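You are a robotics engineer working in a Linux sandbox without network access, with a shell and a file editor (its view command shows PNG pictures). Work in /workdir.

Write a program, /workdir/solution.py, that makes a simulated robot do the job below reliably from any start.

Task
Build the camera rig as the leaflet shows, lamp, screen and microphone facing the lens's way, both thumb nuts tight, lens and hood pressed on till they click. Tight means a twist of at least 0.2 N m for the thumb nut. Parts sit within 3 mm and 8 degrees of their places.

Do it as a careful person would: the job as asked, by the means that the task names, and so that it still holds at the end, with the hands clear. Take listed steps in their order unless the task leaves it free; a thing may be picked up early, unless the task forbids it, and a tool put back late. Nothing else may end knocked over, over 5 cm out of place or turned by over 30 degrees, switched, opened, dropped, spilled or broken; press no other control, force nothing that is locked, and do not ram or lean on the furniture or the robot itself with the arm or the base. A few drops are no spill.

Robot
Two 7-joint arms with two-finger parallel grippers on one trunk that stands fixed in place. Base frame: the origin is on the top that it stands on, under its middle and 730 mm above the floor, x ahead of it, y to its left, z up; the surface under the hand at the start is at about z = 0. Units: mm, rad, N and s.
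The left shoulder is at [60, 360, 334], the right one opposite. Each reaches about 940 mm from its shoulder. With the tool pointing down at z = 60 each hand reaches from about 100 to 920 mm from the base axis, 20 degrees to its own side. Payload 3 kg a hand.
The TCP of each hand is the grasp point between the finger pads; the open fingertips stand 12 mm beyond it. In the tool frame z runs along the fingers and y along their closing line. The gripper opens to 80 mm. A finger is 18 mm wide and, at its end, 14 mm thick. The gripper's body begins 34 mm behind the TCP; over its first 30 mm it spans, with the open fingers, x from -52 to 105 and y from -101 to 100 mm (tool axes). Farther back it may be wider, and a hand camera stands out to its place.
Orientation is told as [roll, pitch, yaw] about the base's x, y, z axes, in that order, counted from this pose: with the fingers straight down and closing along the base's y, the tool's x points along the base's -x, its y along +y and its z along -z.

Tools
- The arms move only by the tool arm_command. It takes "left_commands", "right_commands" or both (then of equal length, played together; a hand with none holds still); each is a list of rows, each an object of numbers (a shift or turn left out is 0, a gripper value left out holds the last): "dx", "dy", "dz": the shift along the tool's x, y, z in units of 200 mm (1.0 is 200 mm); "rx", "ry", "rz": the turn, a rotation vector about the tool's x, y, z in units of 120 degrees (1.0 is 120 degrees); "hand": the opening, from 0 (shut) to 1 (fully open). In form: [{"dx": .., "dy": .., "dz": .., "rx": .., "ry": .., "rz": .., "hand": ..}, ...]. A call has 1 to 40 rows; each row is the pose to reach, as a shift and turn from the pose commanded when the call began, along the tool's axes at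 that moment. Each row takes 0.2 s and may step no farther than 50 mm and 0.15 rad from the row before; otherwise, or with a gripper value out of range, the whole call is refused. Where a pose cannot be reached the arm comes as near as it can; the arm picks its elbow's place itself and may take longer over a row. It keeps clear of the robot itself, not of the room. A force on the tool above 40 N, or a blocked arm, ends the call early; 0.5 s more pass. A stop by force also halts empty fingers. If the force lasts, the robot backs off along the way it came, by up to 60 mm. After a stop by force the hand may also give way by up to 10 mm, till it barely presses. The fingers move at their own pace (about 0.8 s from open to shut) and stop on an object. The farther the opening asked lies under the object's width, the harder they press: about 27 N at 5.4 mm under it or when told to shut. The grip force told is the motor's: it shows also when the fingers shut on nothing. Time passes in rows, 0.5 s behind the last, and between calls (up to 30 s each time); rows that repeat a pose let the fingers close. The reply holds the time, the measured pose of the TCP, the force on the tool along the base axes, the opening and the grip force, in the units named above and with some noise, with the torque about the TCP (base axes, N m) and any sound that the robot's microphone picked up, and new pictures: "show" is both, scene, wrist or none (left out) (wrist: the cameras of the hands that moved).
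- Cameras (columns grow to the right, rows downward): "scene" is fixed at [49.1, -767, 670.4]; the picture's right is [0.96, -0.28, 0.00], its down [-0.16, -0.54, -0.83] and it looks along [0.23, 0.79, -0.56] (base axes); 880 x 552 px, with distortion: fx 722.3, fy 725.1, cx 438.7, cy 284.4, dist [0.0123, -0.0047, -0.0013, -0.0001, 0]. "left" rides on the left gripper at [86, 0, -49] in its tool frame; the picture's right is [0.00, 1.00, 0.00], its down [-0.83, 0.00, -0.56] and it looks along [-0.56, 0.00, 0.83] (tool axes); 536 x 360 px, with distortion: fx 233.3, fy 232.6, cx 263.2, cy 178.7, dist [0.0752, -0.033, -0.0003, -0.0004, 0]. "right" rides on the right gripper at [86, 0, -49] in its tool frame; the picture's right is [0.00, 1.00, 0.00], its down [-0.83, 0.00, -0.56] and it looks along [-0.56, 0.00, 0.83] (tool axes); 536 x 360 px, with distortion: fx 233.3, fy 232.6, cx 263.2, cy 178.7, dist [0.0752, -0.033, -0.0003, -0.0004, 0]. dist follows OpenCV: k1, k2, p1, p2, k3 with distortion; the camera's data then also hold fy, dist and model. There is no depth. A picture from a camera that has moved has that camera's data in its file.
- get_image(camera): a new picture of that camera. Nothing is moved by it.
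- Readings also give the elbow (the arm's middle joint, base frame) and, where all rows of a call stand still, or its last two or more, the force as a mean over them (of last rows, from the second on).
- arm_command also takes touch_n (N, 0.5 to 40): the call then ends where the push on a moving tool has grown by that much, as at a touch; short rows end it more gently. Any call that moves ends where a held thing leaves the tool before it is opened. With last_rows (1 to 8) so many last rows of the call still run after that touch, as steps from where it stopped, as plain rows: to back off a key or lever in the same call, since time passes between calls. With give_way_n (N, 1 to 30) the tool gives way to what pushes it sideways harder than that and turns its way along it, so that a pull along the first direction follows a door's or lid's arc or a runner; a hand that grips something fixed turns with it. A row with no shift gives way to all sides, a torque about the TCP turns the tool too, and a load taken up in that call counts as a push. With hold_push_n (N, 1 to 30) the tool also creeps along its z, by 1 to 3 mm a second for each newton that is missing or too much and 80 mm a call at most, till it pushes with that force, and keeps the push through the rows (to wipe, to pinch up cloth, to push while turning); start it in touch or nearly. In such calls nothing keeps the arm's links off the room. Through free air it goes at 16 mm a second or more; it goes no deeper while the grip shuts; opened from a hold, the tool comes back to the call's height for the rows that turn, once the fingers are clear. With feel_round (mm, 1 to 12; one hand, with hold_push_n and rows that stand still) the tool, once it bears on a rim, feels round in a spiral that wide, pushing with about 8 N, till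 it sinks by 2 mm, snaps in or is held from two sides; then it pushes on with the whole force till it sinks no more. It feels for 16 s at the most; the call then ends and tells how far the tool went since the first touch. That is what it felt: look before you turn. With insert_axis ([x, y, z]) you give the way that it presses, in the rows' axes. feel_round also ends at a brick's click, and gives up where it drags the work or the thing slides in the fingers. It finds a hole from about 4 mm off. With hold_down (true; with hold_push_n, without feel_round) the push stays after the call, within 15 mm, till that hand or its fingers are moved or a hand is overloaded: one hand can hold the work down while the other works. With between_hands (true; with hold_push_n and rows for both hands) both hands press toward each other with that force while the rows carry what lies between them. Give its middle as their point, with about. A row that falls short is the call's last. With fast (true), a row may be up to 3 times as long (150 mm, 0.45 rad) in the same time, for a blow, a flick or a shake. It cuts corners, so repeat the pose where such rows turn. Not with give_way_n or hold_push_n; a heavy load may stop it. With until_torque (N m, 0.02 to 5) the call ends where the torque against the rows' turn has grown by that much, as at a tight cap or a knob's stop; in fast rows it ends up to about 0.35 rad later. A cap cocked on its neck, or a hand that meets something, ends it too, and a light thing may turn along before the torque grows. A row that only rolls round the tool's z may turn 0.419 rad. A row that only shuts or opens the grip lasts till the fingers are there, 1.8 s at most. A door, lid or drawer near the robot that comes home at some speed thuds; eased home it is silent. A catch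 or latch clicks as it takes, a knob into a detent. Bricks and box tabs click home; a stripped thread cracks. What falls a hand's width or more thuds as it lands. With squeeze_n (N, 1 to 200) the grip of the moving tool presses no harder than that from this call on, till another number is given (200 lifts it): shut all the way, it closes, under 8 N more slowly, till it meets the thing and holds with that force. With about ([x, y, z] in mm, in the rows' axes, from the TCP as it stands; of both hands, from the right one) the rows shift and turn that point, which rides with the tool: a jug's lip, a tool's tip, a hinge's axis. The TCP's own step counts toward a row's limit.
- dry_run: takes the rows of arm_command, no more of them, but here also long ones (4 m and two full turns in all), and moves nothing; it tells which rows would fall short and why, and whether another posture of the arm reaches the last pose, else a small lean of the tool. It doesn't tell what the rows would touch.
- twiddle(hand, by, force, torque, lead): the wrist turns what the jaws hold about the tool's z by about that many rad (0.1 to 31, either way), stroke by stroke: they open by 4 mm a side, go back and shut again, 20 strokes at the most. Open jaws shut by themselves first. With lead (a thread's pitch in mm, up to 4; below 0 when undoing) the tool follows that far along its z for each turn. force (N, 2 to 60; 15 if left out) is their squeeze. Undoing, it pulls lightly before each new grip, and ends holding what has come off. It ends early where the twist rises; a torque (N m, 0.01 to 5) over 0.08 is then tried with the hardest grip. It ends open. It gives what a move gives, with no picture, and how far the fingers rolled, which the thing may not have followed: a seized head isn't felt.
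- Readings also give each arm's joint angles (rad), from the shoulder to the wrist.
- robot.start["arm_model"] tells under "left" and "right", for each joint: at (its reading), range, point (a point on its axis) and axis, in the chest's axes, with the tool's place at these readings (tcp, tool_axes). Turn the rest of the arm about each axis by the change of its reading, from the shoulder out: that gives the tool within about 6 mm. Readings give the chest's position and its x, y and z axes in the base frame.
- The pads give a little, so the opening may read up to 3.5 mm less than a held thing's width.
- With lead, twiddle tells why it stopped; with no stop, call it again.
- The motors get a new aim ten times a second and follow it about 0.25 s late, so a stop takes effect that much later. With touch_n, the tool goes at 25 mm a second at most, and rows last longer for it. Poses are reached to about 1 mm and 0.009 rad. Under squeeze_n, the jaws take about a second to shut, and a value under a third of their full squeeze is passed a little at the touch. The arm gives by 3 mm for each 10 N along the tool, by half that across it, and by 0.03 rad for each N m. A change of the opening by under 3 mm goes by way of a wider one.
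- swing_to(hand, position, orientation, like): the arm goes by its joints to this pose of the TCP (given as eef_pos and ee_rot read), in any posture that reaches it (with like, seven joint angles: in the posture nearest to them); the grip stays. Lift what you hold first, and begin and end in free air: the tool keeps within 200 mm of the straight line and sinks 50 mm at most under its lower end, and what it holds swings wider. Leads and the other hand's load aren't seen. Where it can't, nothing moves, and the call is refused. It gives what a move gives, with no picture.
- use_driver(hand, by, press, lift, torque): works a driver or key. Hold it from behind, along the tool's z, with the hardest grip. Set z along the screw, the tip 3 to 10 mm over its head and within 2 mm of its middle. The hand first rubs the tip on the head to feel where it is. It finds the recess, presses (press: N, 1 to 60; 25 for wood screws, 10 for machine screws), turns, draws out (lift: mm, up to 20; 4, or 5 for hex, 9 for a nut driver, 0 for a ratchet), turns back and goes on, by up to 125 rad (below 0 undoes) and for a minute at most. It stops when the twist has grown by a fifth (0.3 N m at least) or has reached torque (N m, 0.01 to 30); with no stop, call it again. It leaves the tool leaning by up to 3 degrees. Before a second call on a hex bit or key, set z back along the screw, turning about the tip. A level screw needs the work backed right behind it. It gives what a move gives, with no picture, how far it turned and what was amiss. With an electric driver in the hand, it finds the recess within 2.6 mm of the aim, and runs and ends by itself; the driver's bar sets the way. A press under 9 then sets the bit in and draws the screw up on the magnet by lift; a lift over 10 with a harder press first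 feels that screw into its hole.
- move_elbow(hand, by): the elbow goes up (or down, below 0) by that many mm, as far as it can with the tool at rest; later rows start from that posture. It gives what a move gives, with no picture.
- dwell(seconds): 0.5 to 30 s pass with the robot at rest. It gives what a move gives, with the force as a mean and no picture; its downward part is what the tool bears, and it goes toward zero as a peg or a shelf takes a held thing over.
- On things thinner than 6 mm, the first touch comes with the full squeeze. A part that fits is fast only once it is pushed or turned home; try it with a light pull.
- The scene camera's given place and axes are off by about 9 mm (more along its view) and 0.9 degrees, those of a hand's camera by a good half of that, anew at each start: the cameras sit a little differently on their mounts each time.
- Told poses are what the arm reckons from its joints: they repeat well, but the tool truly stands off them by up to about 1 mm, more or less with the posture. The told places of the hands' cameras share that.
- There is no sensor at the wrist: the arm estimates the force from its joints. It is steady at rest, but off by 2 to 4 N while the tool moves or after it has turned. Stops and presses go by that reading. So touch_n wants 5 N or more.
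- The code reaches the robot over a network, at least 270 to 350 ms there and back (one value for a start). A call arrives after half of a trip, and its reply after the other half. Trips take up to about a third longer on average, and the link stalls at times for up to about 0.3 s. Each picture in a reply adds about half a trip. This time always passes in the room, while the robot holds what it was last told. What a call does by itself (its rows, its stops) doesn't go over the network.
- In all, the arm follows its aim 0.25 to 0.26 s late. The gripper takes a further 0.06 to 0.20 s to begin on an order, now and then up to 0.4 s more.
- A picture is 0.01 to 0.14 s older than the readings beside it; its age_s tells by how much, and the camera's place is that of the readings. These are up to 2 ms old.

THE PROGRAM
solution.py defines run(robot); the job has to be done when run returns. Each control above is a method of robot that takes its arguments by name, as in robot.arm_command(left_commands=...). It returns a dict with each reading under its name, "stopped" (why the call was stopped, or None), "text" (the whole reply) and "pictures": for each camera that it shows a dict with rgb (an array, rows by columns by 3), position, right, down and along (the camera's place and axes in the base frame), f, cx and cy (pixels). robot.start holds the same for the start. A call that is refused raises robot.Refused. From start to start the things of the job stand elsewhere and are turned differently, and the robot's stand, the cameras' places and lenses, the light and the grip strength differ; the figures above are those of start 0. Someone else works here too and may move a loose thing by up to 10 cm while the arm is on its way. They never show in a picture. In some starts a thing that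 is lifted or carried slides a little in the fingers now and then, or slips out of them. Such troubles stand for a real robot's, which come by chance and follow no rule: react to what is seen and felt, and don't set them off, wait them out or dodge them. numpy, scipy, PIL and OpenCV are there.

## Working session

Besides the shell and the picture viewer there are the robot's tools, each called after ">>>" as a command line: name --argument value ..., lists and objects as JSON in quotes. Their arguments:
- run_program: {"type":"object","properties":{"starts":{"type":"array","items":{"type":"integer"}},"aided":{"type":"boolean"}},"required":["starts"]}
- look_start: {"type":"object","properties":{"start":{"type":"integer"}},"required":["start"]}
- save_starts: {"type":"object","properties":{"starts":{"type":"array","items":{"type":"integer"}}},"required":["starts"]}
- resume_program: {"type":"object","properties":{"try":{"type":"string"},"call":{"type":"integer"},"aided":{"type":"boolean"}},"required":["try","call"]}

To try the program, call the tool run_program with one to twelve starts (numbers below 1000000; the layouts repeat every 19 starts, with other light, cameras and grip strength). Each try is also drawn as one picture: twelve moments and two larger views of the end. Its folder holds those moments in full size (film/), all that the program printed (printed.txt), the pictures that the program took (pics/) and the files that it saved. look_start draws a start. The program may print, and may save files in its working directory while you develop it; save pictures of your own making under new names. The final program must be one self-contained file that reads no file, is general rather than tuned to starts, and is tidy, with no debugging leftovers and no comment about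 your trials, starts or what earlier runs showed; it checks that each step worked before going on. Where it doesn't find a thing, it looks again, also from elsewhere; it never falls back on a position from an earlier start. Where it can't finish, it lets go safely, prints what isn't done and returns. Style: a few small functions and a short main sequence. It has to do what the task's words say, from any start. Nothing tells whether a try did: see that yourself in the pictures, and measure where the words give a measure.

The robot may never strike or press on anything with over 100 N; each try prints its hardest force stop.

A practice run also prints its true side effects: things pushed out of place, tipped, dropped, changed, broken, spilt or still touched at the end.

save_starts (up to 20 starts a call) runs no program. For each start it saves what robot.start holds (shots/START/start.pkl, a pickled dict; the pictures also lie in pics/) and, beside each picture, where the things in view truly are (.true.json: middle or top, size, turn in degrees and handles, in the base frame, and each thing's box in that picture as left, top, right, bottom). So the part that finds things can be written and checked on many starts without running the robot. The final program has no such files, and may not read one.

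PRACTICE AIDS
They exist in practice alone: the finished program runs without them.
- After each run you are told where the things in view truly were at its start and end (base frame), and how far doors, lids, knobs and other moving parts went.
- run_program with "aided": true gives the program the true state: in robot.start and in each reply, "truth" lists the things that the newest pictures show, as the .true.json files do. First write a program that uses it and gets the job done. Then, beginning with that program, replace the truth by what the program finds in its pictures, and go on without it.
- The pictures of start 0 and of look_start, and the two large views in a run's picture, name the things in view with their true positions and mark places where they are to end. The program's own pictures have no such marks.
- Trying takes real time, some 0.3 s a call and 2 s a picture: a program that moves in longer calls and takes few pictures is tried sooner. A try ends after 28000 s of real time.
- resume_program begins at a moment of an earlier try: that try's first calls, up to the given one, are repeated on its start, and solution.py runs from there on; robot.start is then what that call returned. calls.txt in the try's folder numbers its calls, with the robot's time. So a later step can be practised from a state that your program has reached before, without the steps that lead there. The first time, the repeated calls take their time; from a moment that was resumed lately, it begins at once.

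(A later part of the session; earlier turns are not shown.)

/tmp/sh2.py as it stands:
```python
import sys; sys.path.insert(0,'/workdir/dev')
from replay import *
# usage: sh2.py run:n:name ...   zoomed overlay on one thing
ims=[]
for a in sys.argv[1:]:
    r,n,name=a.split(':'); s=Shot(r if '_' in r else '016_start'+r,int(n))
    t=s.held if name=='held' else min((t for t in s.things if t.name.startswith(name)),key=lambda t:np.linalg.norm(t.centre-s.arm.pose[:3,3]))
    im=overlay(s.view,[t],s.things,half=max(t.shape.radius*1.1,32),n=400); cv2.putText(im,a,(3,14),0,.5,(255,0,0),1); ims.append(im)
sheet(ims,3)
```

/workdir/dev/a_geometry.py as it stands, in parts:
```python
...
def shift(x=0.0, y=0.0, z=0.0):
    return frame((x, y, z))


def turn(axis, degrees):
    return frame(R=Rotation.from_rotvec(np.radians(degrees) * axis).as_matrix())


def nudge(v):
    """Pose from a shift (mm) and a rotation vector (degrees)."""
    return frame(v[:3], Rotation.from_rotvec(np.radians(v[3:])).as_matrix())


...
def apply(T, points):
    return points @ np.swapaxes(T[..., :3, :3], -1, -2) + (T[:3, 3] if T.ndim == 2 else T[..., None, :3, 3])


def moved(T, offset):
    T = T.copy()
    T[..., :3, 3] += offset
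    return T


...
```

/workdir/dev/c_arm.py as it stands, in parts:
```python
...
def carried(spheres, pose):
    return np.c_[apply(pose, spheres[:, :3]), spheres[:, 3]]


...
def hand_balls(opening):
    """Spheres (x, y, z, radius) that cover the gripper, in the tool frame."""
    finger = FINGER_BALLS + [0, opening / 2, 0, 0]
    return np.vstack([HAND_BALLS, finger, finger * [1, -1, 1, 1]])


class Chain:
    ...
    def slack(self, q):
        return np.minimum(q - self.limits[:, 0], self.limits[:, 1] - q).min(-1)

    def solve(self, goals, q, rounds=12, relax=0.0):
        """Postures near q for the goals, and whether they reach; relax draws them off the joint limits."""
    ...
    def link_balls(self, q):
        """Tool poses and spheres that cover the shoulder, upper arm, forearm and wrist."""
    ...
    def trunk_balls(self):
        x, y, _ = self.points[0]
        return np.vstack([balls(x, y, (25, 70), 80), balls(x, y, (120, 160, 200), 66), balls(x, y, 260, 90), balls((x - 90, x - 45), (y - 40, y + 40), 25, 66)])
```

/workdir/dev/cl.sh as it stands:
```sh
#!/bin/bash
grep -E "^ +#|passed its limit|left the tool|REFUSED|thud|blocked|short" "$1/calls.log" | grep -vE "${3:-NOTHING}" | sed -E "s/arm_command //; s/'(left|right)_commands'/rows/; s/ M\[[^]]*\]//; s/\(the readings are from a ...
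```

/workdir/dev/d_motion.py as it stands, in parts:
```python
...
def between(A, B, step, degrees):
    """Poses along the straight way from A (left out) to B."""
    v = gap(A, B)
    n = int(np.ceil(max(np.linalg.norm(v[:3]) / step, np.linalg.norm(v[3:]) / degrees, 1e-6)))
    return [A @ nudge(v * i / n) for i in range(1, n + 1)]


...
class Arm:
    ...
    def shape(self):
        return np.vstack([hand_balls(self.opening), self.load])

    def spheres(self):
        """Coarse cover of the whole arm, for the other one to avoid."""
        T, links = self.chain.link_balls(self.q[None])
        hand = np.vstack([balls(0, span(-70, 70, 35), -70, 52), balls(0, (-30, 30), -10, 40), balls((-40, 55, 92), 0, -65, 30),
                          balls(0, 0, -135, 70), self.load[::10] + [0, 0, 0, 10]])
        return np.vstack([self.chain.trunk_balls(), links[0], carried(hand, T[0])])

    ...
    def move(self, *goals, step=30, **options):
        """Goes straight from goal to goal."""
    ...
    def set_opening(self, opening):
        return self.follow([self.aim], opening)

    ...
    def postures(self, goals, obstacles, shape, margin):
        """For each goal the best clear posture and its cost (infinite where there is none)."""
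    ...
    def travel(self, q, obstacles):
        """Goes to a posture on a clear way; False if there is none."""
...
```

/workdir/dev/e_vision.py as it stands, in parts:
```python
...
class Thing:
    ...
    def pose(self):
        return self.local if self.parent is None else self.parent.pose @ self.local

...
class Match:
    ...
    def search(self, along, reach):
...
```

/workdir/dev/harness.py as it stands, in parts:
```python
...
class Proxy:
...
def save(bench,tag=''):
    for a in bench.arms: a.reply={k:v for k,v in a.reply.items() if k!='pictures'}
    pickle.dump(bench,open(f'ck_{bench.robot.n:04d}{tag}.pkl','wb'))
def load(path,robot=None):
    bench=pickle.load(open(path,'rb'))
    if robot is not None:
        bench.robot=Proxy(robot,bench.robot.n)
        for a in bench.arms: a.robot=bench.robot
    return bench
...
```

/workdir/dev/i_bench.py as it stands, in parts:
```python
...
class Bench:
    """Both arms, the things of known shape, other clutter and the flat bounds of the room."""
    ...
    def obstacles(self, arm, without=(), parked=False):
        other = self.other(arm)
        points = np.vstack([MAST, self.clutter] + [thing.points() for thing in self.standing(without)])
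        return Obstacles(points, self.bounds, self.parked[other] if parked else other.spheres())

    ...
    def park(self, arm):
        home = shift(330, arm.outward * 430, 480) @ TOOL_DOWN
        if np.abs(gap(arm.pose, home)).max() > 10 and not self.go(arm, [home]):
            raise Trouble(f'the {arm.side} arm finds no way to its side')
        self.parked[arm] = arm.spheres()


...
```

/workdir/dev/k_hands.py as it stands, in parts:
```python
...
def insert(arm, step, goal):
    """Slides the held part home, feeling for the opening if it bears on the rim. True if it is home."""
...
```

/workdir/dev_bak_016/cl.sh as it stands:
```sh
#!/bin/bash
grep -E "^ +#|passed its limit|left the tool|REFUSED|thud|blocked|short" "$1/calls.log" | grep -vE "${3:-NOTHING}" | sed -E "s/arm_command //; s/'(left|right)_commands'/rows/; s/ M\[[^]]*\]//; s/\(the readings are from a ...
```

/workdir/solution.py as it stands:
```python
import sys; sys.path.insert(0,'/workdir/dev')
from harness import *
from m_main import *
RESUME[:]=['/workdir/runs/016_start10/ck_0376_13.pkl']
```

```bash
cd /workdir; dev/cl.sh runs/017_start10 190 "^ +# (opening)"
```

```text
===== pick lamp left w56 tilt 12 cost 0.6
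close-up lamp [0.31, 0.22, 0.2] [-0.2 -4.55 5.41]
!!!!! the lamp is not where it was
look again lamp 1.17 [263 -186.43 0 ]
===== pick lamp left w56 tilt 24 cost 0.6
close-up lamp [0.92] [-1.08 1.61 0.64]
grip [0.59, 0.49, 0.47] [-0.63 0.88 -2.28]
rig [0.69 0 0.8 0.55 0.65 0.76 0.74 0 0.64 0.78 0 0.02 0.86 0.88 0.35] base [0.6 1.1 0.3 0 0 0.2] mount [-0.7 0.2 0.6 0 0 0 ] [0.5 0 0.1 0 -0.2 -0.1]
rig [0.7 0 0.91 0.56 0.72 0.69 0.74 0 0.65 0.81 0 0.01 0.85 0.88 0.39] base [0.2 0.1 0.1 0 0 -0.1] mount [-0.8 0.2 0.4 -0.1 0 0 ] [0.5 0 -0.1 0 -0.2 0 ]
off [-0.4 -0.7 0.6 0 -0.1 0.1]
push 8 [0.3 1.1 8.4 0.4 -0.2 0.2] 
push 3 [0.4 1.1 3 0.4 -0.2 0.2] 
push -7 [-0.1 1.1 -0.4 0.4 0 0.1] TOUCH 
rig [0.78 0 0.82 0 0 0.78 0.78 0.85 0.77 0.77 0.64 0 0 0.87 0.89] base [-0.4 -0.2 0.1 0 0 0 ] mount [0 0 0.1 -0.1 0 0 ]
seated lamp 0.72+0.69 0.50+0.61 0.45+0.57 [-0.1 0.2 -0.8 0.4 0 0.1]
rig [0.78 0 0.82 0 0 0.78 0.78 0.85 0.77 0.77 0.64 0 0 0.87 0.89] base [0 0 0.1 0 0 0 ] mount [0 0 0.1 -0.1 0 0 ]
===== pick microphone left w19 tilt -24 cost 1.5
close-up microphone [1.2] [-1.07 1.08 -0.02]
!!!!! the left hand cannot get to its place
===== pick microphone left w19 tilt -24 cost 3.5
close-up microphone [1.19] [-0.07 -1.58 0 ]
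!!!!! the left hand cannot get to its place
===== pick microphone left w19 tilt -24 cost 5.1
close-up microphone [1.22] [-0.04 1.62 -0.12]
!!!!! the left hand cannot get to its place
##### set aside microphone 44
===== pick microphone left w19 tilt 48 cost 1.5
close-up microphone [1.16] [1.42 -1.4 0.07]
posture off [0.13 0 -0.13 0 0 0 0 ]
grip [0.87, 0.68, 0.59] [-1.35 1.67 -0.83]
put down [-0.1 -0.1 -1.8 -0.3 0 0 ]
close-up microphone [1.12] [0.39 0.34 -0.02]
===== pick microphone right w19 tilt 12 cost 0.6
close-up microphone [1.11] [0.27 2.29 0.12]
grip [0.95] [-3.09 0.67 2.81]
rig [0.76 0 0.84 0.77 0.71 0.69 0.83 0.61 0.55 0.78 0.5 0 0.04 0.89 0.89 0.69] base [0.2 -0.9 0.1 0 0 -0.1] mount [0.1 -0.1 0 0.1 0.1 0 ] [-0.2 0 0.2 0 0.1 0 ]
rig [0.83 0 0.84 0.8 0.75 0.64 0.69 0.54 0.53 0 0.33 0.11 0.27 0.86 0.89 0.71] base [0 0 0.2 0 0 0.1] mount [0.1 -0.1 0.1 0.1 0.1 0 ] [-0.1 0 0.2 0 0.2 0 ]
off [0.1 0.3 -0.5 0 0.2 1.4]
push 8 [0 0.6 10.7 0 0.2 -0.1] 
push 3 [-0.3 1 10.8 -0.1 0.2 -0.1] TOUCH 
push -7 [-0.5 1.2 10.6 0.2 0.3 -0.1] TOUCH 
grip [0.96] [-2.44 1.09 4.45]
!!!!! the microphone has slid in the fingers
grip [1.0] [0.08 -0.13 -0.16]
rig [0.83 0 0.87 0.77 0.73 0.65 0.74 0.54 0.56 0.74 0.4 0 0.26 0.87 0.89 0.73] base [0.1 -0.1 0.3 0.1 0 -0.1] mount [0.1 -0.1 0.3 0.2 0.1 0 ] [0 0 0.2 0 0 0 ]
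rig [0.83 0 0.84 0.79 0.74 0.63 0.68 0.49 0.53 0 0.37 0.14 0.3 0.85 0.89 0.73] base [0 -0.2 0.2 0 0 0 ] mount [0 -0.2 0.2 0.1 0.1 0 ] [-0.2 0 0.2 0 -0.2 0 ]
off [0.1 0.8 0 0.4 0.1 0.9]
push 8 [-0.2 0.8 10.5 0.2 0.2 0.1] TOUCH 
felt [0.7 2.9 -1.3 0.2 -0.2 0.2] row 2 : it sank and bears again, or is held from two sides
push -7 [0.4 3.1 -1.3 0.2 -0.2 0.2] TOUCH 
rig [0.76 0 0.86 0.73 0.64 0.68 0.82 0.64 0.57 0 0.56 0 0.01 0.9 0.66 0.89] base [0.2 0.7 0.1 0 0 -0.1] mount [0 -0.1 0.2 0 0 0 ]
seated microphone 0.82+0.50 0.61+0.47 0.51+0.48 [0.4 0.7 -0.4 -0.2 0 0.1]
rig [0.76 0 0.86 0.73 0.64 0.68 0.82 0.64 0.57 0 0.56 0 0.01 0.9 0.81 0.89] base [0 0.1 0.1 0 0 0 ] mount [0 -0.1 0.2 0 0 0 ]
===== pick filter right w3 tilt 24 cost 0.5
close-up filter [1.0] [1.61 -0.3 -0.4 ]
posture off [-0.15 0 0.15 0 -0.01 0 0 ]
grip [0.82, 0.75] [-0.14 0.44 -0.24]
rig [0.74 0 0.88 0 0 0.44 0.84 0.85 0.8 0 0.83 0 0 0.87 0.83 0.88 0.8 ] base [-1.3 -1 -0.2 0 0 0.1] mount [0.3 0 -0.2 0 0 0 ] [0.1 0 -0.1 0.2 -0.1 0 ]
rig [0.73 0 0.87 0 0 0 0.84 0.83 0.78 0 0.79 0 0 0.9 0.83 0.89 0.65] base [0.2 0.4 0 0 0 -0.1] mount [0.3 0.3 -0.1 0 0 0 ] [0.4 0 0.2 0 0.5 0 ]
off [-1.1 0 -0.3 0.2 0.7 0.3]
push 32 [-0.3 -0.4 31.6 0 0.2 0.3] 
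push 3 [-0.6 -0.2 3.6 0 0.2 0.2] 
push -7 [-0.1 -0.4 3.5 0.1 0.2 0.3] TOUCH 
rig [0.75 0 0.79 0 0 0.59 0.88 0.81 0.81 0.22 0.82 0.73 0 0 0.91 0.78 0.9 ] base [0 0.2 0.1 0 0 0 ] mount [0 0 0.2 0.1 0 0 ]
seated filter 0.76+0.00 0.62+0.00 0.63+0.00 [0 0.5 0 -0.1 0 0 ]
rig [0.75 0 0.79 0 0 0.59 0.87 0.81 0.81 0.22 0.82 0.72 0 0 0.91 0.78 0.9 ] base [0 0 0.1 0 0 0 ] mount [0 0 0.3 0.1 0 0 ]
===== pick windscreen right w29.2 tilt -0 cost 0.5
posture off [0.25 0 -0.25 0 0.01 0 -0.01]
close-up windscreen [0.7, 0.6, 0.6] [-0.08 0.02 0 ]
posture off [-0.15 0 0.15 0 0 -0.01 0 ]
grip [0.71, 0.61, 0.58] [-0.46 -0.11 -0.76]
rig [0.73 0.21 0.87 0 0.44 0 0.77 0 0.44 0.79 0.75 0 0.16 0 0.62 0.77 0 0.35] base [0.4 -0.9 0.1 0 0 0.1] mount [0.1 0 0.2 0 0.1 0 ] [0 0 -0.2 -0.1 0 0 ]
rig [0.68 0.18 0.81 0 0.47 0 0.81 0 0.41 0.76 0.7 0.24 0.09 0 0.48 0.81 0 0.23] base [0 0.6 -0.6 0 0 -0.1] mount [0.2 -0.2 0.4 0 0 0 ] [1 0 -0.5 0.1 0.4 0 ]
off [-1.5 -0.5 0.4 -0.2 0.5 0.1]
push 26 [-0.4 0.5 26.7 0 -0.2 -0.1] 
push 3 [0.1 0 3 0 -0.2 -0.1] 
push -7 [-0.3 -0.4 -3 0.3 -0.4 -0.2] 
rig [0.73 0.38 0.84 0.85 0.54 0.73 0.8 0 0.35 0.77 0.44 0.11 0.12 0.35 0.49 0.83 0.4 0 ] base [0 -0.9 -0.2 0 0 0.1] mount [-0.2 -0.1 -0.1 0 0 0 ]
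seated windscreen 0.41+0.48 0.23+0.37 0.23+0.29 [0.2 -0.3 0 -0.2 0 0 ]
rig [0.73 0.38 0.84 0.85 0.54 0.73 0.8 0 0.34 0.77 0.44 0.11 0.13 0.35 0.49 0.83 0.4 0 ] base [0 0 -0.2 0 0 0 ] mount [-0.2 -0.1 -0.1 0 0 0 ]
===== pick monitor right w20 tilt 12 cost 0.7
close-up monitor [1.2] [-1.91 0.55 0.12]
grip [1.0] [-0.03 -0.21 0.07]
rig [0.69 0 0.7 0 0.66 0 0.84 0 0.32 0.74 0.83 0.22 0 0 0.67 0.8 0.76 0.86 0.72] base [-0.1 1.1 0 0 0 0.1] mount [0.3 -0.1 -0.2 0 0 0 ] [-0.2 0 0.1 0.1 0.1 0 ]
rig [0.68 0 0.91 0 0.62 0 0.78 0 0.28 0.73 0.7 0.55 0 0 0.66 0.72 0.65 0.88 0.66] base [0.2 -0.4 0 0 0 0 ] mount [0.4 -0.2 -0.3 0 0 0 ] [-0.5 0 0.1 0.3 -0.4 -0.1]
off [-0.5 0.3 -0.3 0.2 0.3 0 ]
push 8 [-0.8 -0.3 8.7 0.1 0.2 0.1] 
push 3 [-0.8 0.2 2.5 0.1 0.2 0.1] 
push -7 [-0.9 -0.1 0.7 0 0.2 0.1] TOUCH 
rig [0.78 0 0.74 0 0.66 0 0.86 0.71 0 0.31 0.75 0.82 0.21 0 0 0.67 0.8 0.73 0.85] base [-0.4 0.3 0 0 0 0 ] mount [0 0 0 -0.1 0 0 ]
seated monitor 0.71+0.52 0.50+0.55 0.51+0.55 [-0.2 -0.3 0.1 0.1 -0.1 0.1]
rig [0.78 0 0.74 0 0.66 0 0.86 0.71 0 0.31 0.75 0.82 0.21 0 0 0.67 0.8 0.73 0.85] base [0 0 0 0 0 0] mount [0 0 0 -0.1 0 0 ]
```

View /workdir/runs/017_start10/film.png

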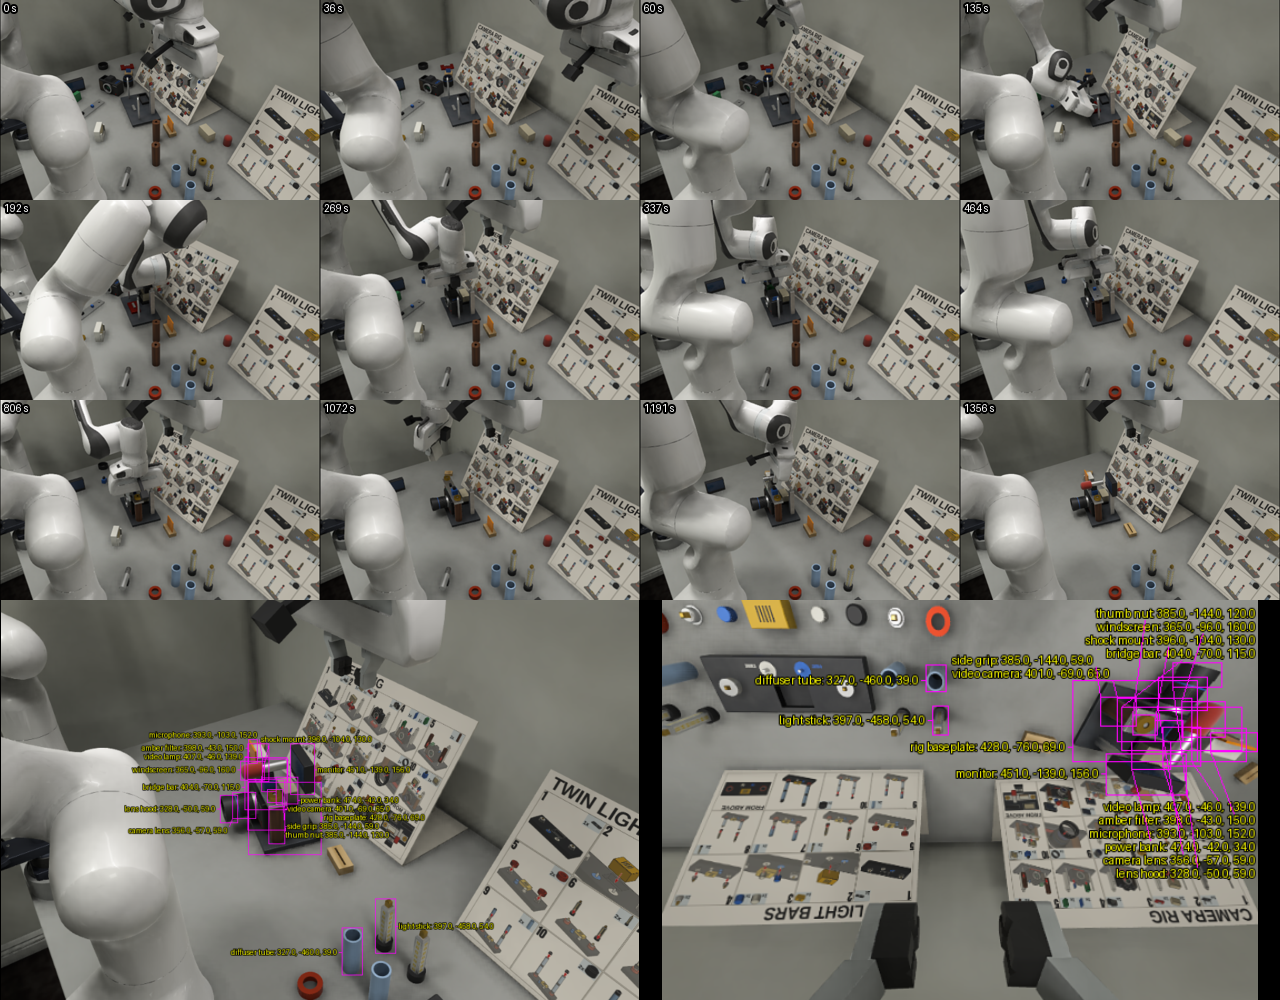

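```bash
cd /workdir; grep -B4 -m3 "cannot get" runs/017_start10/calls.log | cut -c1-420; grep -nE "get_image" -A1 runs/017_start10/calls.log | grep -A1 get_image | grep -vE "^--" | paste - - | sed -E 's/[0-9]+[:-]//g' | cut -c1-75 | tail -22
```

```text
417 t1101 arm_command {'left_commands': 1} -> [ 216.  -354.    78.9] F[ 2.1 -1.1  3.8] M[ 0.08  0.22 -0.39] o32.6 g0.0  
418 get_image {'camera': 'left'}
      # close-up microphone [1.2] [-1.07  1.08 -0.02]
419 t1104 arm_command {'left_commands': 12, 'touch_n': 9} -> [ 210.  -361.6   58.8] F[ 0.  -1.2 -0.6] M[-0.05 -0.12  0.25] o32.6 g0.0  
      # !!!!! the left hand cannot get to its place
--
423 t1109 arm_command {'left_commands': 1} -> [ 216.1 -355.4   79. ] F[ 0.6 -0.5 -0.6] M[-0.16  0.06  0.2 ] o32.6 g0.2  
424 get_image {'camera': 'left'}
      # close-up microphone [1.19] [-0.07 -1.58 -0.  ]
425 t1112 arm_command {'left_commands': 12, 'touch_n': 9} -> [ 209.4 -361.8   55.5] F[-0.8 -2.7  0.7] M[ 0.38 -0.04 -0.12] o32.6 g0.1  
      # !!!!! the left hand cannot get to its place
--
429 t1118 arm_command {'left_commands': 1} -> [ 217.9 -354.1   79.1] F[-1.   0.3 -1. ] M[-0.1   0.06  0.03] o32.6 g0.2  
430 get_image {'camera': 'left'}
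      # close-up microphone [1.22] [-0.04  1.62 -0.12]
431 t1120 arm_command {'left_commands': 12, 'touch_n': 9} -> [ 209.6 -361.6   59.3] F[-0.4 -1.9  0.5] M[ 0.18 -0.23 -0.22] o32.6 g0.1  
      # !!!!! the left hand cannot get to its place
438 get_image {'camera': 'left'}	      # close-up microphone [1.16] [ 1.42 
448 get_image {'camera': 'left'}	      # grip [0.87, 0.68, 0.59] [-1.35  1.
454 get_image {'camera': 'left'}	      # close-up microphone [1.12] [ 0.39 
460 get_image {'camera': 'right'}	      # close-up microphone [1.11] [0.27 
467 get_image {'camera': 'right'}	      # grip [0.95] [-3.09  0.67  2.81]
470 get_image {'camera': 'right'}	      # rig [0.83 0.   0.84 0.8  0.75 0.6
476 get_image {'camera': 'right'}	      # grip [0.96] [-2.44  1.09  4.45]
479 get_image {'camera': 'right'}	      # grip [1.0] [ 0.08 -0.13 -0.16]
482 get_image {'camera': 'right'}	      # rig [0.83 0.   0.84 0.79 0.74 0.6
489 get_image {'camera': 'right'}	      # rig [0.76 0.   0.86 0.73 0.64 0.6
494 get_image {'camera': 'right'}	      # close-up filter [1.0] [ 1.61 -0.3
500 get_image {'camera': 'right'}	      # grip [0.82, 0.75] [-0.14  0.44 -0
503 get_image {'camera': 'right'}	      # rig [0.73 0.   0.87 0.   0.   0. 
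510 get_image {'camera': 'right'}	      # rig [0.75 0.   0.79 0.   0.   0.5
515 get_image {'camera': 'right'}	      # close-up windscreen [0.7, 0.6, 0.
523 get_image {'camera': 'right'}	      # grip [0.71, 0.61, 0.58] [-0.46 -0
526 get_image {'camera': 'right'}	      # rig [0.68 0.18 0.81 0.   0.47 0. 
533 get_image {'camera': 'right'}	      # rig [0.73 0.38 0.84 0.85 0.54 0.7
539 get_image {'camera': 'right'}	      # close-up monitor [1.2] [-1.91  0.
545 get_image {'camera': 'right'}	      # grip [1.0] [-0.03 -0.21  0.07]
548 get_image {'camera': 'right'}	      # rig [0.68 0.   0.91 0.   0.62 0. 
555 get_image {'camera': 'right'}	      # rig [0.78 0.   0.74 0.   0.66 0. 
```

```bash
cd /workdir; awk '/^--- (419|425)$/{p=1;print;next} /^--- /{p=0} p' runs/017_start10/texts.log | grep -vE "^(chest)" | cut -c1-400; python3 /tmp/sh2.py 017_start10:470:held 017_start10:489:micro 017_start10:460:micro 017_start10:515:wind 017_start10:526:held 017_start10:533:wind 017_start10:545:wind 017_start10:526:micro 017_start10:510:filter
```

```text
--- 419
clock: 1104.1
left_eef_pos: [210.0, -361.6, 58.8]
left_ee_rot: [-0.002, -0.419, -2.344]
left_force: [0.0, -1.2, -0.6]
left_wrist_torque: [-0.05, -0.12, 0.25]
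left_opening: 32.6
left_gripper_force: 0.0
left_joint angles: [0.906, 0.953, 0.496, 1.559, -0.028, 0.52, -1.145]
left_elbow: [214.0, 100.0, 458.0]
left hand out of reach, approached as far as the arm can: row 6 (row 6: the arm would meet the robot's body; short by 5.0 mm and 0.0 rad)
right_eef_pos: [329.9, -430.3, 479.5]
right_ee_rot: [-0.002, -0.004, -0.003]
right_force: [1.4, 1.4, -2.6]
right_wrist_torque: [-0.42, 0.32, -0.24]
right_opening: 30.6
right_gripper_force: 0.1
right_joint angles: [-0.243, -0.885, -0.007, 2.44, -0.007, 1.583, -0.244]
right_elbow: [-126.8, -314.1, 598.0]
left joints allow a turn about the tool's z of: [1.396, 0.0]
--- 425
clock: 1112.2
left_eef_pos: [209.4, -361.8, 55.5]
left_ee_rot: [-0.002, -0.419, -2.344]
left_force: [-0.8, -2.7, 0.7]
left_wrist_torque: [0.38, -0.04, -0.12]
left_opening: 32.6
left_gripper_force: 0.1
left_joint angles: [0.904, 0.963, 0.499, 1.555, -0.04, 0.517, -1.14]
left_elbow: [214.9, 99.1, 455.0]
left hand out of reach, approached as far as the arm can: row 7 (row 7: the arm would meet the robot's body; short by 7.0 mm and 0.0 rad)
right_eef_pos: [329.9, -430.3, 479.5]
right_ee_rot: [-0.002, -0.004, -0.003]
right_force: [-0.1, 2.2, -3.0]
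right_wrist_torque: [-0.6, 0.26, -0.23]
right_opening: 30.6
right_gripper_force: 0.1
right_joint angles: [-0.243, -0.885, -0.007, 2.44, -0.007, 1.583, -0.244]
right_elbow: [-127.0, -314.9, 598.0]
left joints allow a turn about the tool's z of: [1.396, 0.0]
```

View /workdir/v/a.png

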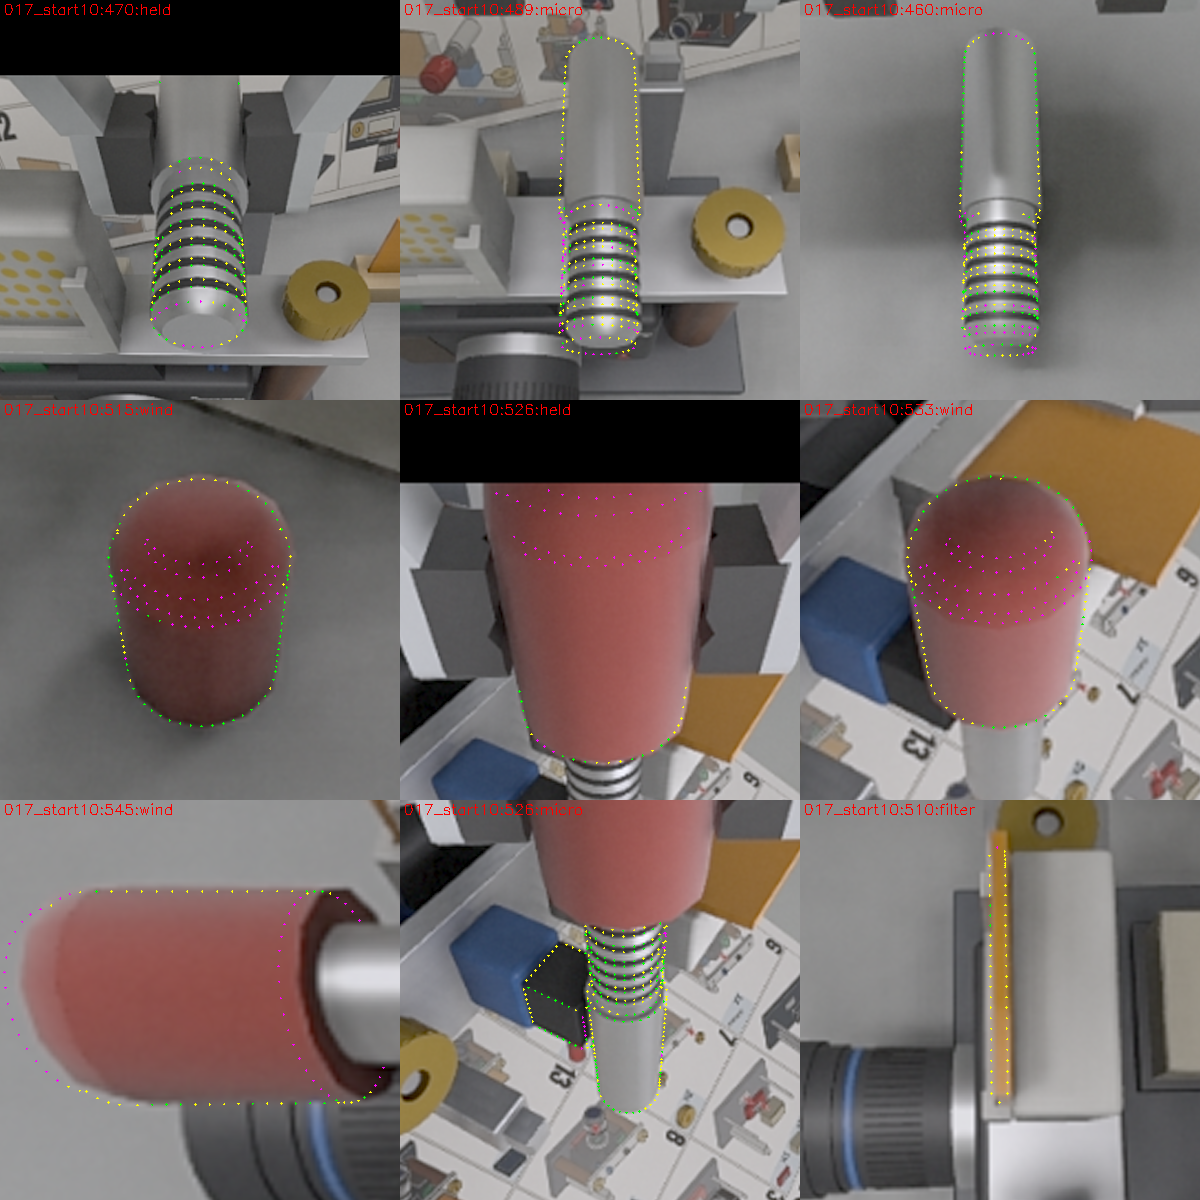

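```bash
cd /workdir; cat > dev/exp2.py <<'E'
import sys; sys.path.insert(0,'/workdir/dev')
from harness import *
from m_main import *
def run(robot):
    b=Bench(robot); b.robot=Proxy(robot)
    for a in b.arms: a.robot=b.robot
    for arm in b.arms: arm.move(moved(arm.pose, Z * max(0, 400 - arm.pose[2, 3])))
    for a in b.arms: b.park(a)
    b.bounds=np.array([[*Z,170],[-1,0,0,-480.],[0,-1,0,-560]]); rng=np.random.default_rng(1); out=[]
    arm=b.arms[1]
    for own in (0,1):
        base=np.array([60,-360 if own else 360,0.]); n=0
        for it in range(400):
            bearing=rng.uniform(-70,70) if own else rng.uniform(-85,10); d=turn(Z,bearing)[:3,0]
            T=shift(*(base+d*310+Z*260))@turn(Z,rng.uniform(0,360))@turn(Y,rng.choice([0,0,24,-24,48,-40]))@TOOL_DOWN
            low=moved(T,-Z*rng.uniform(205,235)); end=moved(low,-d*230)
            ob=b.obstacles(arm); q,c=arm.postures(T[None],ob,arm.shape(),8)
            if not np.isfinite(c[0]): continue
            qq=q; ok=True
            for P in between(T,low,20,5)+between(low,moved(low,-d*60),20,5):
                qq,o=arm.chain.solve(P[None],qq,4); ok&=o[0] and arm.chain.slack(qq)[0]>.1
            if not ok or not arm.travel(q[0],ob): continue
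            arm.set_opening(30)
            poses=[low]+between(low,end,10,5)
            rows=[dict(zip(('dx','dy','dz','rx','ry','rz'),(gap(arm.aim,P)/[200,200,200,120,120,120]).tolist())) for P in poses]
            r=b.robot.dry_run(right_commands=rows)
            out.append(dict(own=own,q=arm.q,T=arm.aim,poses=poses,text=r['text'],oq=b.arms[0].q)); n+=1
            pickle.dump(out,open('probe.pkl','wb'))
            if n>=26: break
    b.park(arm); save(b)
E
cp dev/exp2.py solution.py
```

```text
(no output)
```

>>> run_program --starts '[10]'

```text
start 10: the program ran to its end; ended at 347 s after 207 calls; force stops 0; side effects: none; picture: runs/018_start10/film.png
truly, at the start (base frame, mm): rig baseplate middle [430.0, -77.0, 69.0], turned -104.0 degrees; release plate middle [565.0, 275.0, 11.0], turned 159.0 degrees; video camera middle [393.0, 118.0, 39.0], turned -66.0 degrees; camera battery middle [236.0, 141.0, 21.0], turned 115.0 degrees; memory card middle [535.0, 205.0, 21.0], turned -123.0 degrees; side grip middle [386.0, -268.0, 45.0], turned 16.0 degrees; side grip middle [323.0, -358.0, 45.0], turned -106.0 degrees; bridge bar middle [236.0, 35.0, 10.0], turned 23.0 degrees; video lamp middle [222.0, -132.0, 26.0], turned 55.0 degrees; amber filter middle [455.0, -260.0, 34.0], turned -104.0 degrees; microphone middle [202.0, -368.0, 18.0], turned 136.0 degrees; windscreen middle [588.0, -433.0, 20.0], turned 2.0 degrees; monitor middle [257.0, 217.0, 31.0], turned 177.0 degrees; power bank middle [551.0, -363.0, 20.0], turned -97.0 degrees; thumb nut middle [452.0, -448.0, 7.0], turned -34.0 degrees; camera lens middle [484.0, 116.0, 26.0], turned 6.0 degrees
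truly, at the end (base frame, mm): rig baseplate middle [430.0, -77.0, 69.0], turned -104.0 degrees; release plate middle [565.0, 275.0, 11.0], turned 159.0 degrees; video camera middle [393.0, 118.0, 39.0], turned -66.0 degrees; camera battery middle [236.0, 141.0, 21.0], turned 115.0 degrees; memory card middle [535.0, 205.0, 21.0], turned -123.0 degrees; side grip middle [386.0, -268.0, 45.0], turned 16.0 degrees; side grip middle [323.0, -358.0, 45.0], turned -106.0 degrees; bridge bar middle [236.0, 35.0, 10.0], turned 23.0 degrees; video lamp middle [222.0, -132.0, 26.0], turned 55.0 degrees; amber filter middle [455.0, -260.0, 34.0], turned -104.0 degrees; microphone middle [202.0, -368.0, 18.0], turned 136.0 degrees; windscreen middle [588.0, -433.0, 20.0], turned 2.0 degrees; monitor middle [257.0, 217.0, 31.0], turned 177.0 degrees; power bank middle [551.0, -363.0, 20.0], turned -97.0 degrees; thumb nut middle [452.0, -448.0, 7.0], turned -34.0 degrees; camera lens middle [484.0, 116.0, 26.0], turned 6.0 degrees
```

```bash
cd /workdir; python3 - <<'E'
import pickle
D=pickle.load(open('runs/018_start10/probe.pkl','rb')); print(len(D))
for d in D[:2]+D[-3:]: print(d['text'][:700]); print('--')
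E
grep -c "posture off" runs/018_start10/calls.log; grep -c REFUSED runs/018_start10/calls.log
```

```text
52
right hand would fall short: row 12, 13, 14, 15, 16, 17, 18, 19, 20, 21, 22, 23, 24, 25 (row 12: the arm would meet the robot's body; short by 5.0 mm and 0.0 rad; no clear posture reaches the last pose from here)
--
right hand would fall short: row 17, 18, 19, 20, 21, 22, 23, 24 (row 17: the arm would meet the other arm; short by 8.0 mm and 0.0 rad; no clear posture reaches the last pose from here)
--
right hand would fall short: row 20, 21, 22, 23, 24, 25 (row 20: joint 4 at its end (1 is at the shoulder); short by 4.0 mm and 0.0 rad; no clear posture reaches the last pose from here)
--
right hand would fall short: row 16, 17, 18, 19, 20, 21, 22, 23, 24 (row 16: joint 4 at its end (1 is at the shoulder); short by 10.0 mm and 0.0 rad; no clear posture reaches the last pose from here)
--
right hand would fall short: row 20, 21, 22, 23, 24, 25 (row 20: the arm would meet the robot's body; short by 5.0 mm and 0.0 rad; no clear posture reaches the last pose from here)
--
7
1
```

```bash
cd /workdir; grep REFUSED runs/018_start10/calls.log | cut -c1-250; grep "posture off" runs/018_start10/calls.log; cat > /tmp/k2.py <<'E'
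import sys; sys.path.insert(0,'/workdir/dev')
from harness import *
from m_main import *
import re,glob
b=load(glob.glob('/workdir/runs/018_start10/ck*')[0]); arm=b.arms[1]; ch=arm.chain; oth=b.arms[0]
D=pickle.load(open('/workdir/runs/018_start10/probe.pkl','rb')); rows=[]
for d in D:
    m=re.search(r'\(row (\d+): ([^;]*); short by ([\d.]+)',d['text'])
    if not m: print('none',d['own']); continue
    k=int(m[1])-1; q=d['q'][None]; P=d['poses']
    if k==0: print('first row',m[2],m[3]); continue
    end=P[k]@nudge(gap(P[k],P[k-1])*min(float(m[3])/10,1.5))
    for T in between(d['T'],P[0],10,5)+P[1:k]+[end]: q,ok=ch.solve(T[None],q,4)
    T,links=ch.link_balls(q); hand=carried(hand_balls(30),T[0]); own=np.vstack([links[0,12:],hand]); out=[]
    for S in (ch.trunk_balls() if d['own'] else oth.chain.trunk_balls(), links[0,:6] if d['own'] else oth.spheres()[10:]):
        g=np.linalg.norm(own[:,None,:3]-S[None,:,:3],axis=-1)-own[:,None,3]-S[None,:,3]; i,j=np.unravel_index(g.argmin(),g.shape)
        out.append(f'{g.min():4.0f} {"L%d"%(i+12) if i<len(links[0])-12 else apply(inv(T[0]),own[i,:3]).round()} z{own[i,2]:.0f} S{j}')
    base=np.array([60,-360 if d['own'] else 360]); v=end[:2,3]-base
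    rows.append((d['own'],m[2][-14:],f'r{np.linalg.norm(v):.0f} b{np.degrees(np.arctan2(v[1],v[0])):.0f}',*out,f'q4={q[0,3]:.2f}' if 'joint' in m[2] else ''))
for r in sorted(rows): print(*r,sep=' | ')
print(ch.limits.T)
E
python3 /tmp/k2.py
```

```text
95 swing_to {'hand': 'right', 'position': [235.62, -329.3, 647.82]} REFUSED it found no way there; nothing moved
      # posture off [-0.12 -0.    0.12  0.    0.01 -0.   -0.01]
      # posture off [-0.12 -0.    0.12  0.   -0.01 -0.01  0.  ]
      # posture off [-0.14 -0.    0.14  0.   -0.01 -0.01  0.01]
      # posture off [-0.2  -0.    0.2   0.    0.01 -0.   -0.01]
      # posture off [-0.21  0.    0.21  0.   -0.01 -0.    0.01]
      # posture off [-0.82  0.12 -0.24 -0.07  0.75  0.33 -0.44]
      # posture off [-0.12 -0.    0.12  0.    0.   -0.   -0.  ]
0 |  the other arm | r158 b-55 |   14 L18 z237 S5 |   -9 L19 z277 S0 | 
0 |  the other arm | r167 b-66 |   22 L18 z239 S5 |   -8 L19 z279 S0 | 
0 |  the other arm | r168 b-65 |   35 [ 92.  -0. -63.] z141 S3 |   15 L14 z273 S0 | 
0 |  the other arm | r174 b-62 |   28 L18 z260 S5 |   -9 L19 z300 S0 | 
0 |  the other arm | r176 b-70 |   28 [ 10.  94. -42.] z94 S1 |   14 L14 z283 S0 | 
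0 |  the other arm | r240 b-62 |  -30 L19 z238 S5 |  -12 L14 z268 S0 | 
0 | e robot's body | r134 b-56 |   28 [ -6. -26.   8.] z40 S0 |   15 L14 z270 S0 | 
0 | e robot's body | r135 b-27 |   29 [  6. -25.   9.] z43 S0 |   36 L14 z264 S0 | 
0 | e robot's body | r137 b-68 |   28 L14 z273 S5 |   -5 L14 z273 S0 | 
0 | e robot's body | r157 b-34 |   12 L18 z238 S5 |    8 L19 z278 S0 | 
0 | e robot's body | r157 b-47 |   13 L18 z237 S5 |   -3 L19 z277 S0 | 
0 | e robot's body | r159 b-66 |   22 [ 10.  94. -42.] z80 S1 |   41 L14 z264 S0 | 
0 | e robot's body | r167 b-37 |    5 [  45.   45. -135.] z161 S3 |   16 L19 z273 S0 | 
0 | e robot's body | r170 b-37 |   21 [ 92.  -0. -63.] z109 S1 |   11 L19 z293 S0 | 
0 | e robot's body | r176 b-53 |   21 [-10. -94. -42.] z64 S1 |   37 L17 z309 S0 | 
0 | e robot's body | r186 b-58 |   27 [-10. -94. -42.] z68 S1 |   15 L19 z273 S0 | 
0 | e robot's body | r194 b-78 |   26 [-10. -94. -42.] z93 S1 |   25 L14 z284 S0 | 
0 | e robot's body | r197 b-46 |   24 [-10. -94. -42.] z74 S1 |   30 L19 z279 S0 | 
0 | e robot's body | r206 b-45 |   23 [ 10.  94. -42.] z78 S1 |   38 L19 z283 S0 | 
0 | e robot's body | r206 b-55 |   23 [-10. -94. -42.] z68 S1 |   34 L19 z273 S0 | 
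0 | e robot's body | r209 b-36 |   25 [ 92.  -0. -63.] z90 S1 |   44 L14 z234 S0 | 
0 | e robot's body | r210 b-7 |   20 [  0. -84. -56.] z87 S1 |   89 L19 z214 S0 | 
0 | e robot's body | r211 b-42 |   25 [  0. -84. -56.] z84 S1 |   34 L19 z259 S0 | 
0 | e robot's body | r216 b2 |   18 [  0. -82. -96.] z104 S1 |   86 L19 z205 S0 | 
0 | e robot's body | r219 b-49 |   31 L19 z268 S5 |   14 L14 z272 S0 | 
0 | e robot's body | r243 b8 |   16 L19 z205 S5 |   44 L19 z205 S0 | 
1 |  the shoulder) | r110 b-58 |   55 L16 z339 S5 |   43 L15 z340 S0 | q4=3.01
1 |  the shoulder) | r124 b42 |   52 L16 z331 S5 |   21 L15 z338 S0 | q4=3.01
1 |  the shoulder) | r132 b-55 |   21 L17 z346 S5 |  -51 L17 z346 S0 | q4=2.97
1 |  the shoulder) | r132 b67 |   46 [ -6. -25.   8.] z27 S9 |   38 L15 z335 S0 | q4=3.01
1 |  the shoulder) | r166 b-59 |   22 L17 z348 S5 |   23 L17 z348 S1 | q4=3.01
1 |  the shoulder) | r167 b-33 |   21 L15 z346 S5 |   22 L15 z346 S1 | q4=3.01
1 |  the shoulder) | r167 b-33 |   24 L15 z349 S5 |   16 L15 z349 S0 | q4=3.01
1 |  the shoulder) | r169 b-56 |  -15 L15 z314 S5 |  -64 L15 z314 S2 | q4=3.01
1 |  the shoulder) | r170 b55 |   37 L17 z362 S5 |   26 L17 z362 S2 | q4=3.01
1 |  the shoulder) | r171 b-63 |   47 L15 z372 S5 |   24 L15 z372 S0 | q4=3.01
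1 |  the shoulder) | r179 b44 |   61 L15 z364 S5 |  -11 L15 z364 S2 | q4=3.01
1 |  the shoulder) | r181 b-67 |   35 L17 z368 S5 |  -40 L17 z368 S0 | q4=3.01
1 |  the shoulder) | r201 b-24 |   -1 L12 z259 S5 |    2 L15 z341 S1 | q4=3.01
1 |  the shoulder) | r201 b52 |   -7 L12 z253 S5 |   -1 L15 z336 S1 | q4=3.01
1 |  the shoulder) | r201 b58 |   62 L16 z359 S5 |   55 L17 z359 S2 | q4=3.01
1 | e robot's body | r126 b-57 |   19 [ 6. 26.  8.] z44 S0 |   32 L17 z333 S2 | 
1 | e robot's body | r129 b-30 |   23 [  6. -25.   8.] z46 S0 |   22 L15 z336 S0 | 
1 | e robot's body | r133 b30 |   25 [ 6. 26.  9.] z29 S0 |   49 L17 z320 S2 | 
1 | e robot's body | r135 b60 |   34 [ 92.   0. -63.] z151 S3 |   52 L17 z329 S2 | 
1 | e robot's body | r161 b45 |   22 [ 10.  94. -42.] z80 S1 |   27 L17 z332 S2 | 
1 | e robot's body | r177 b66 |   60 L16 z354 S5 |   57 L15 z353 S0 | 
1 | e robot's body | r190 b-45 |    8 L12 z252 S5 |   13 L15 z334 S1 | 
1 | e robot's body | r191 b-67 |    9 L17 z317 S5 |   24 L17 z317 S1 | 
1 | e robot's body | r197 b-65 |   -1 L17 z311 S5 |   -2 L17 z311 S0 | 
1 | e robot's body | r199 b39 |  -13 L15 z312 S5 |  -41 L15 z312 S2 | 
1 | e robot's body | r202 b40 |   15 L17 z326 S5 |   25 L17 z326 S1 | 
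[[-2.86 -1.73 -2.86  0.1  -2.86 -0.58 -3.65]
 [ 2.86  1.73  2.86  3.04  2.86  3.12  2.08]]
```

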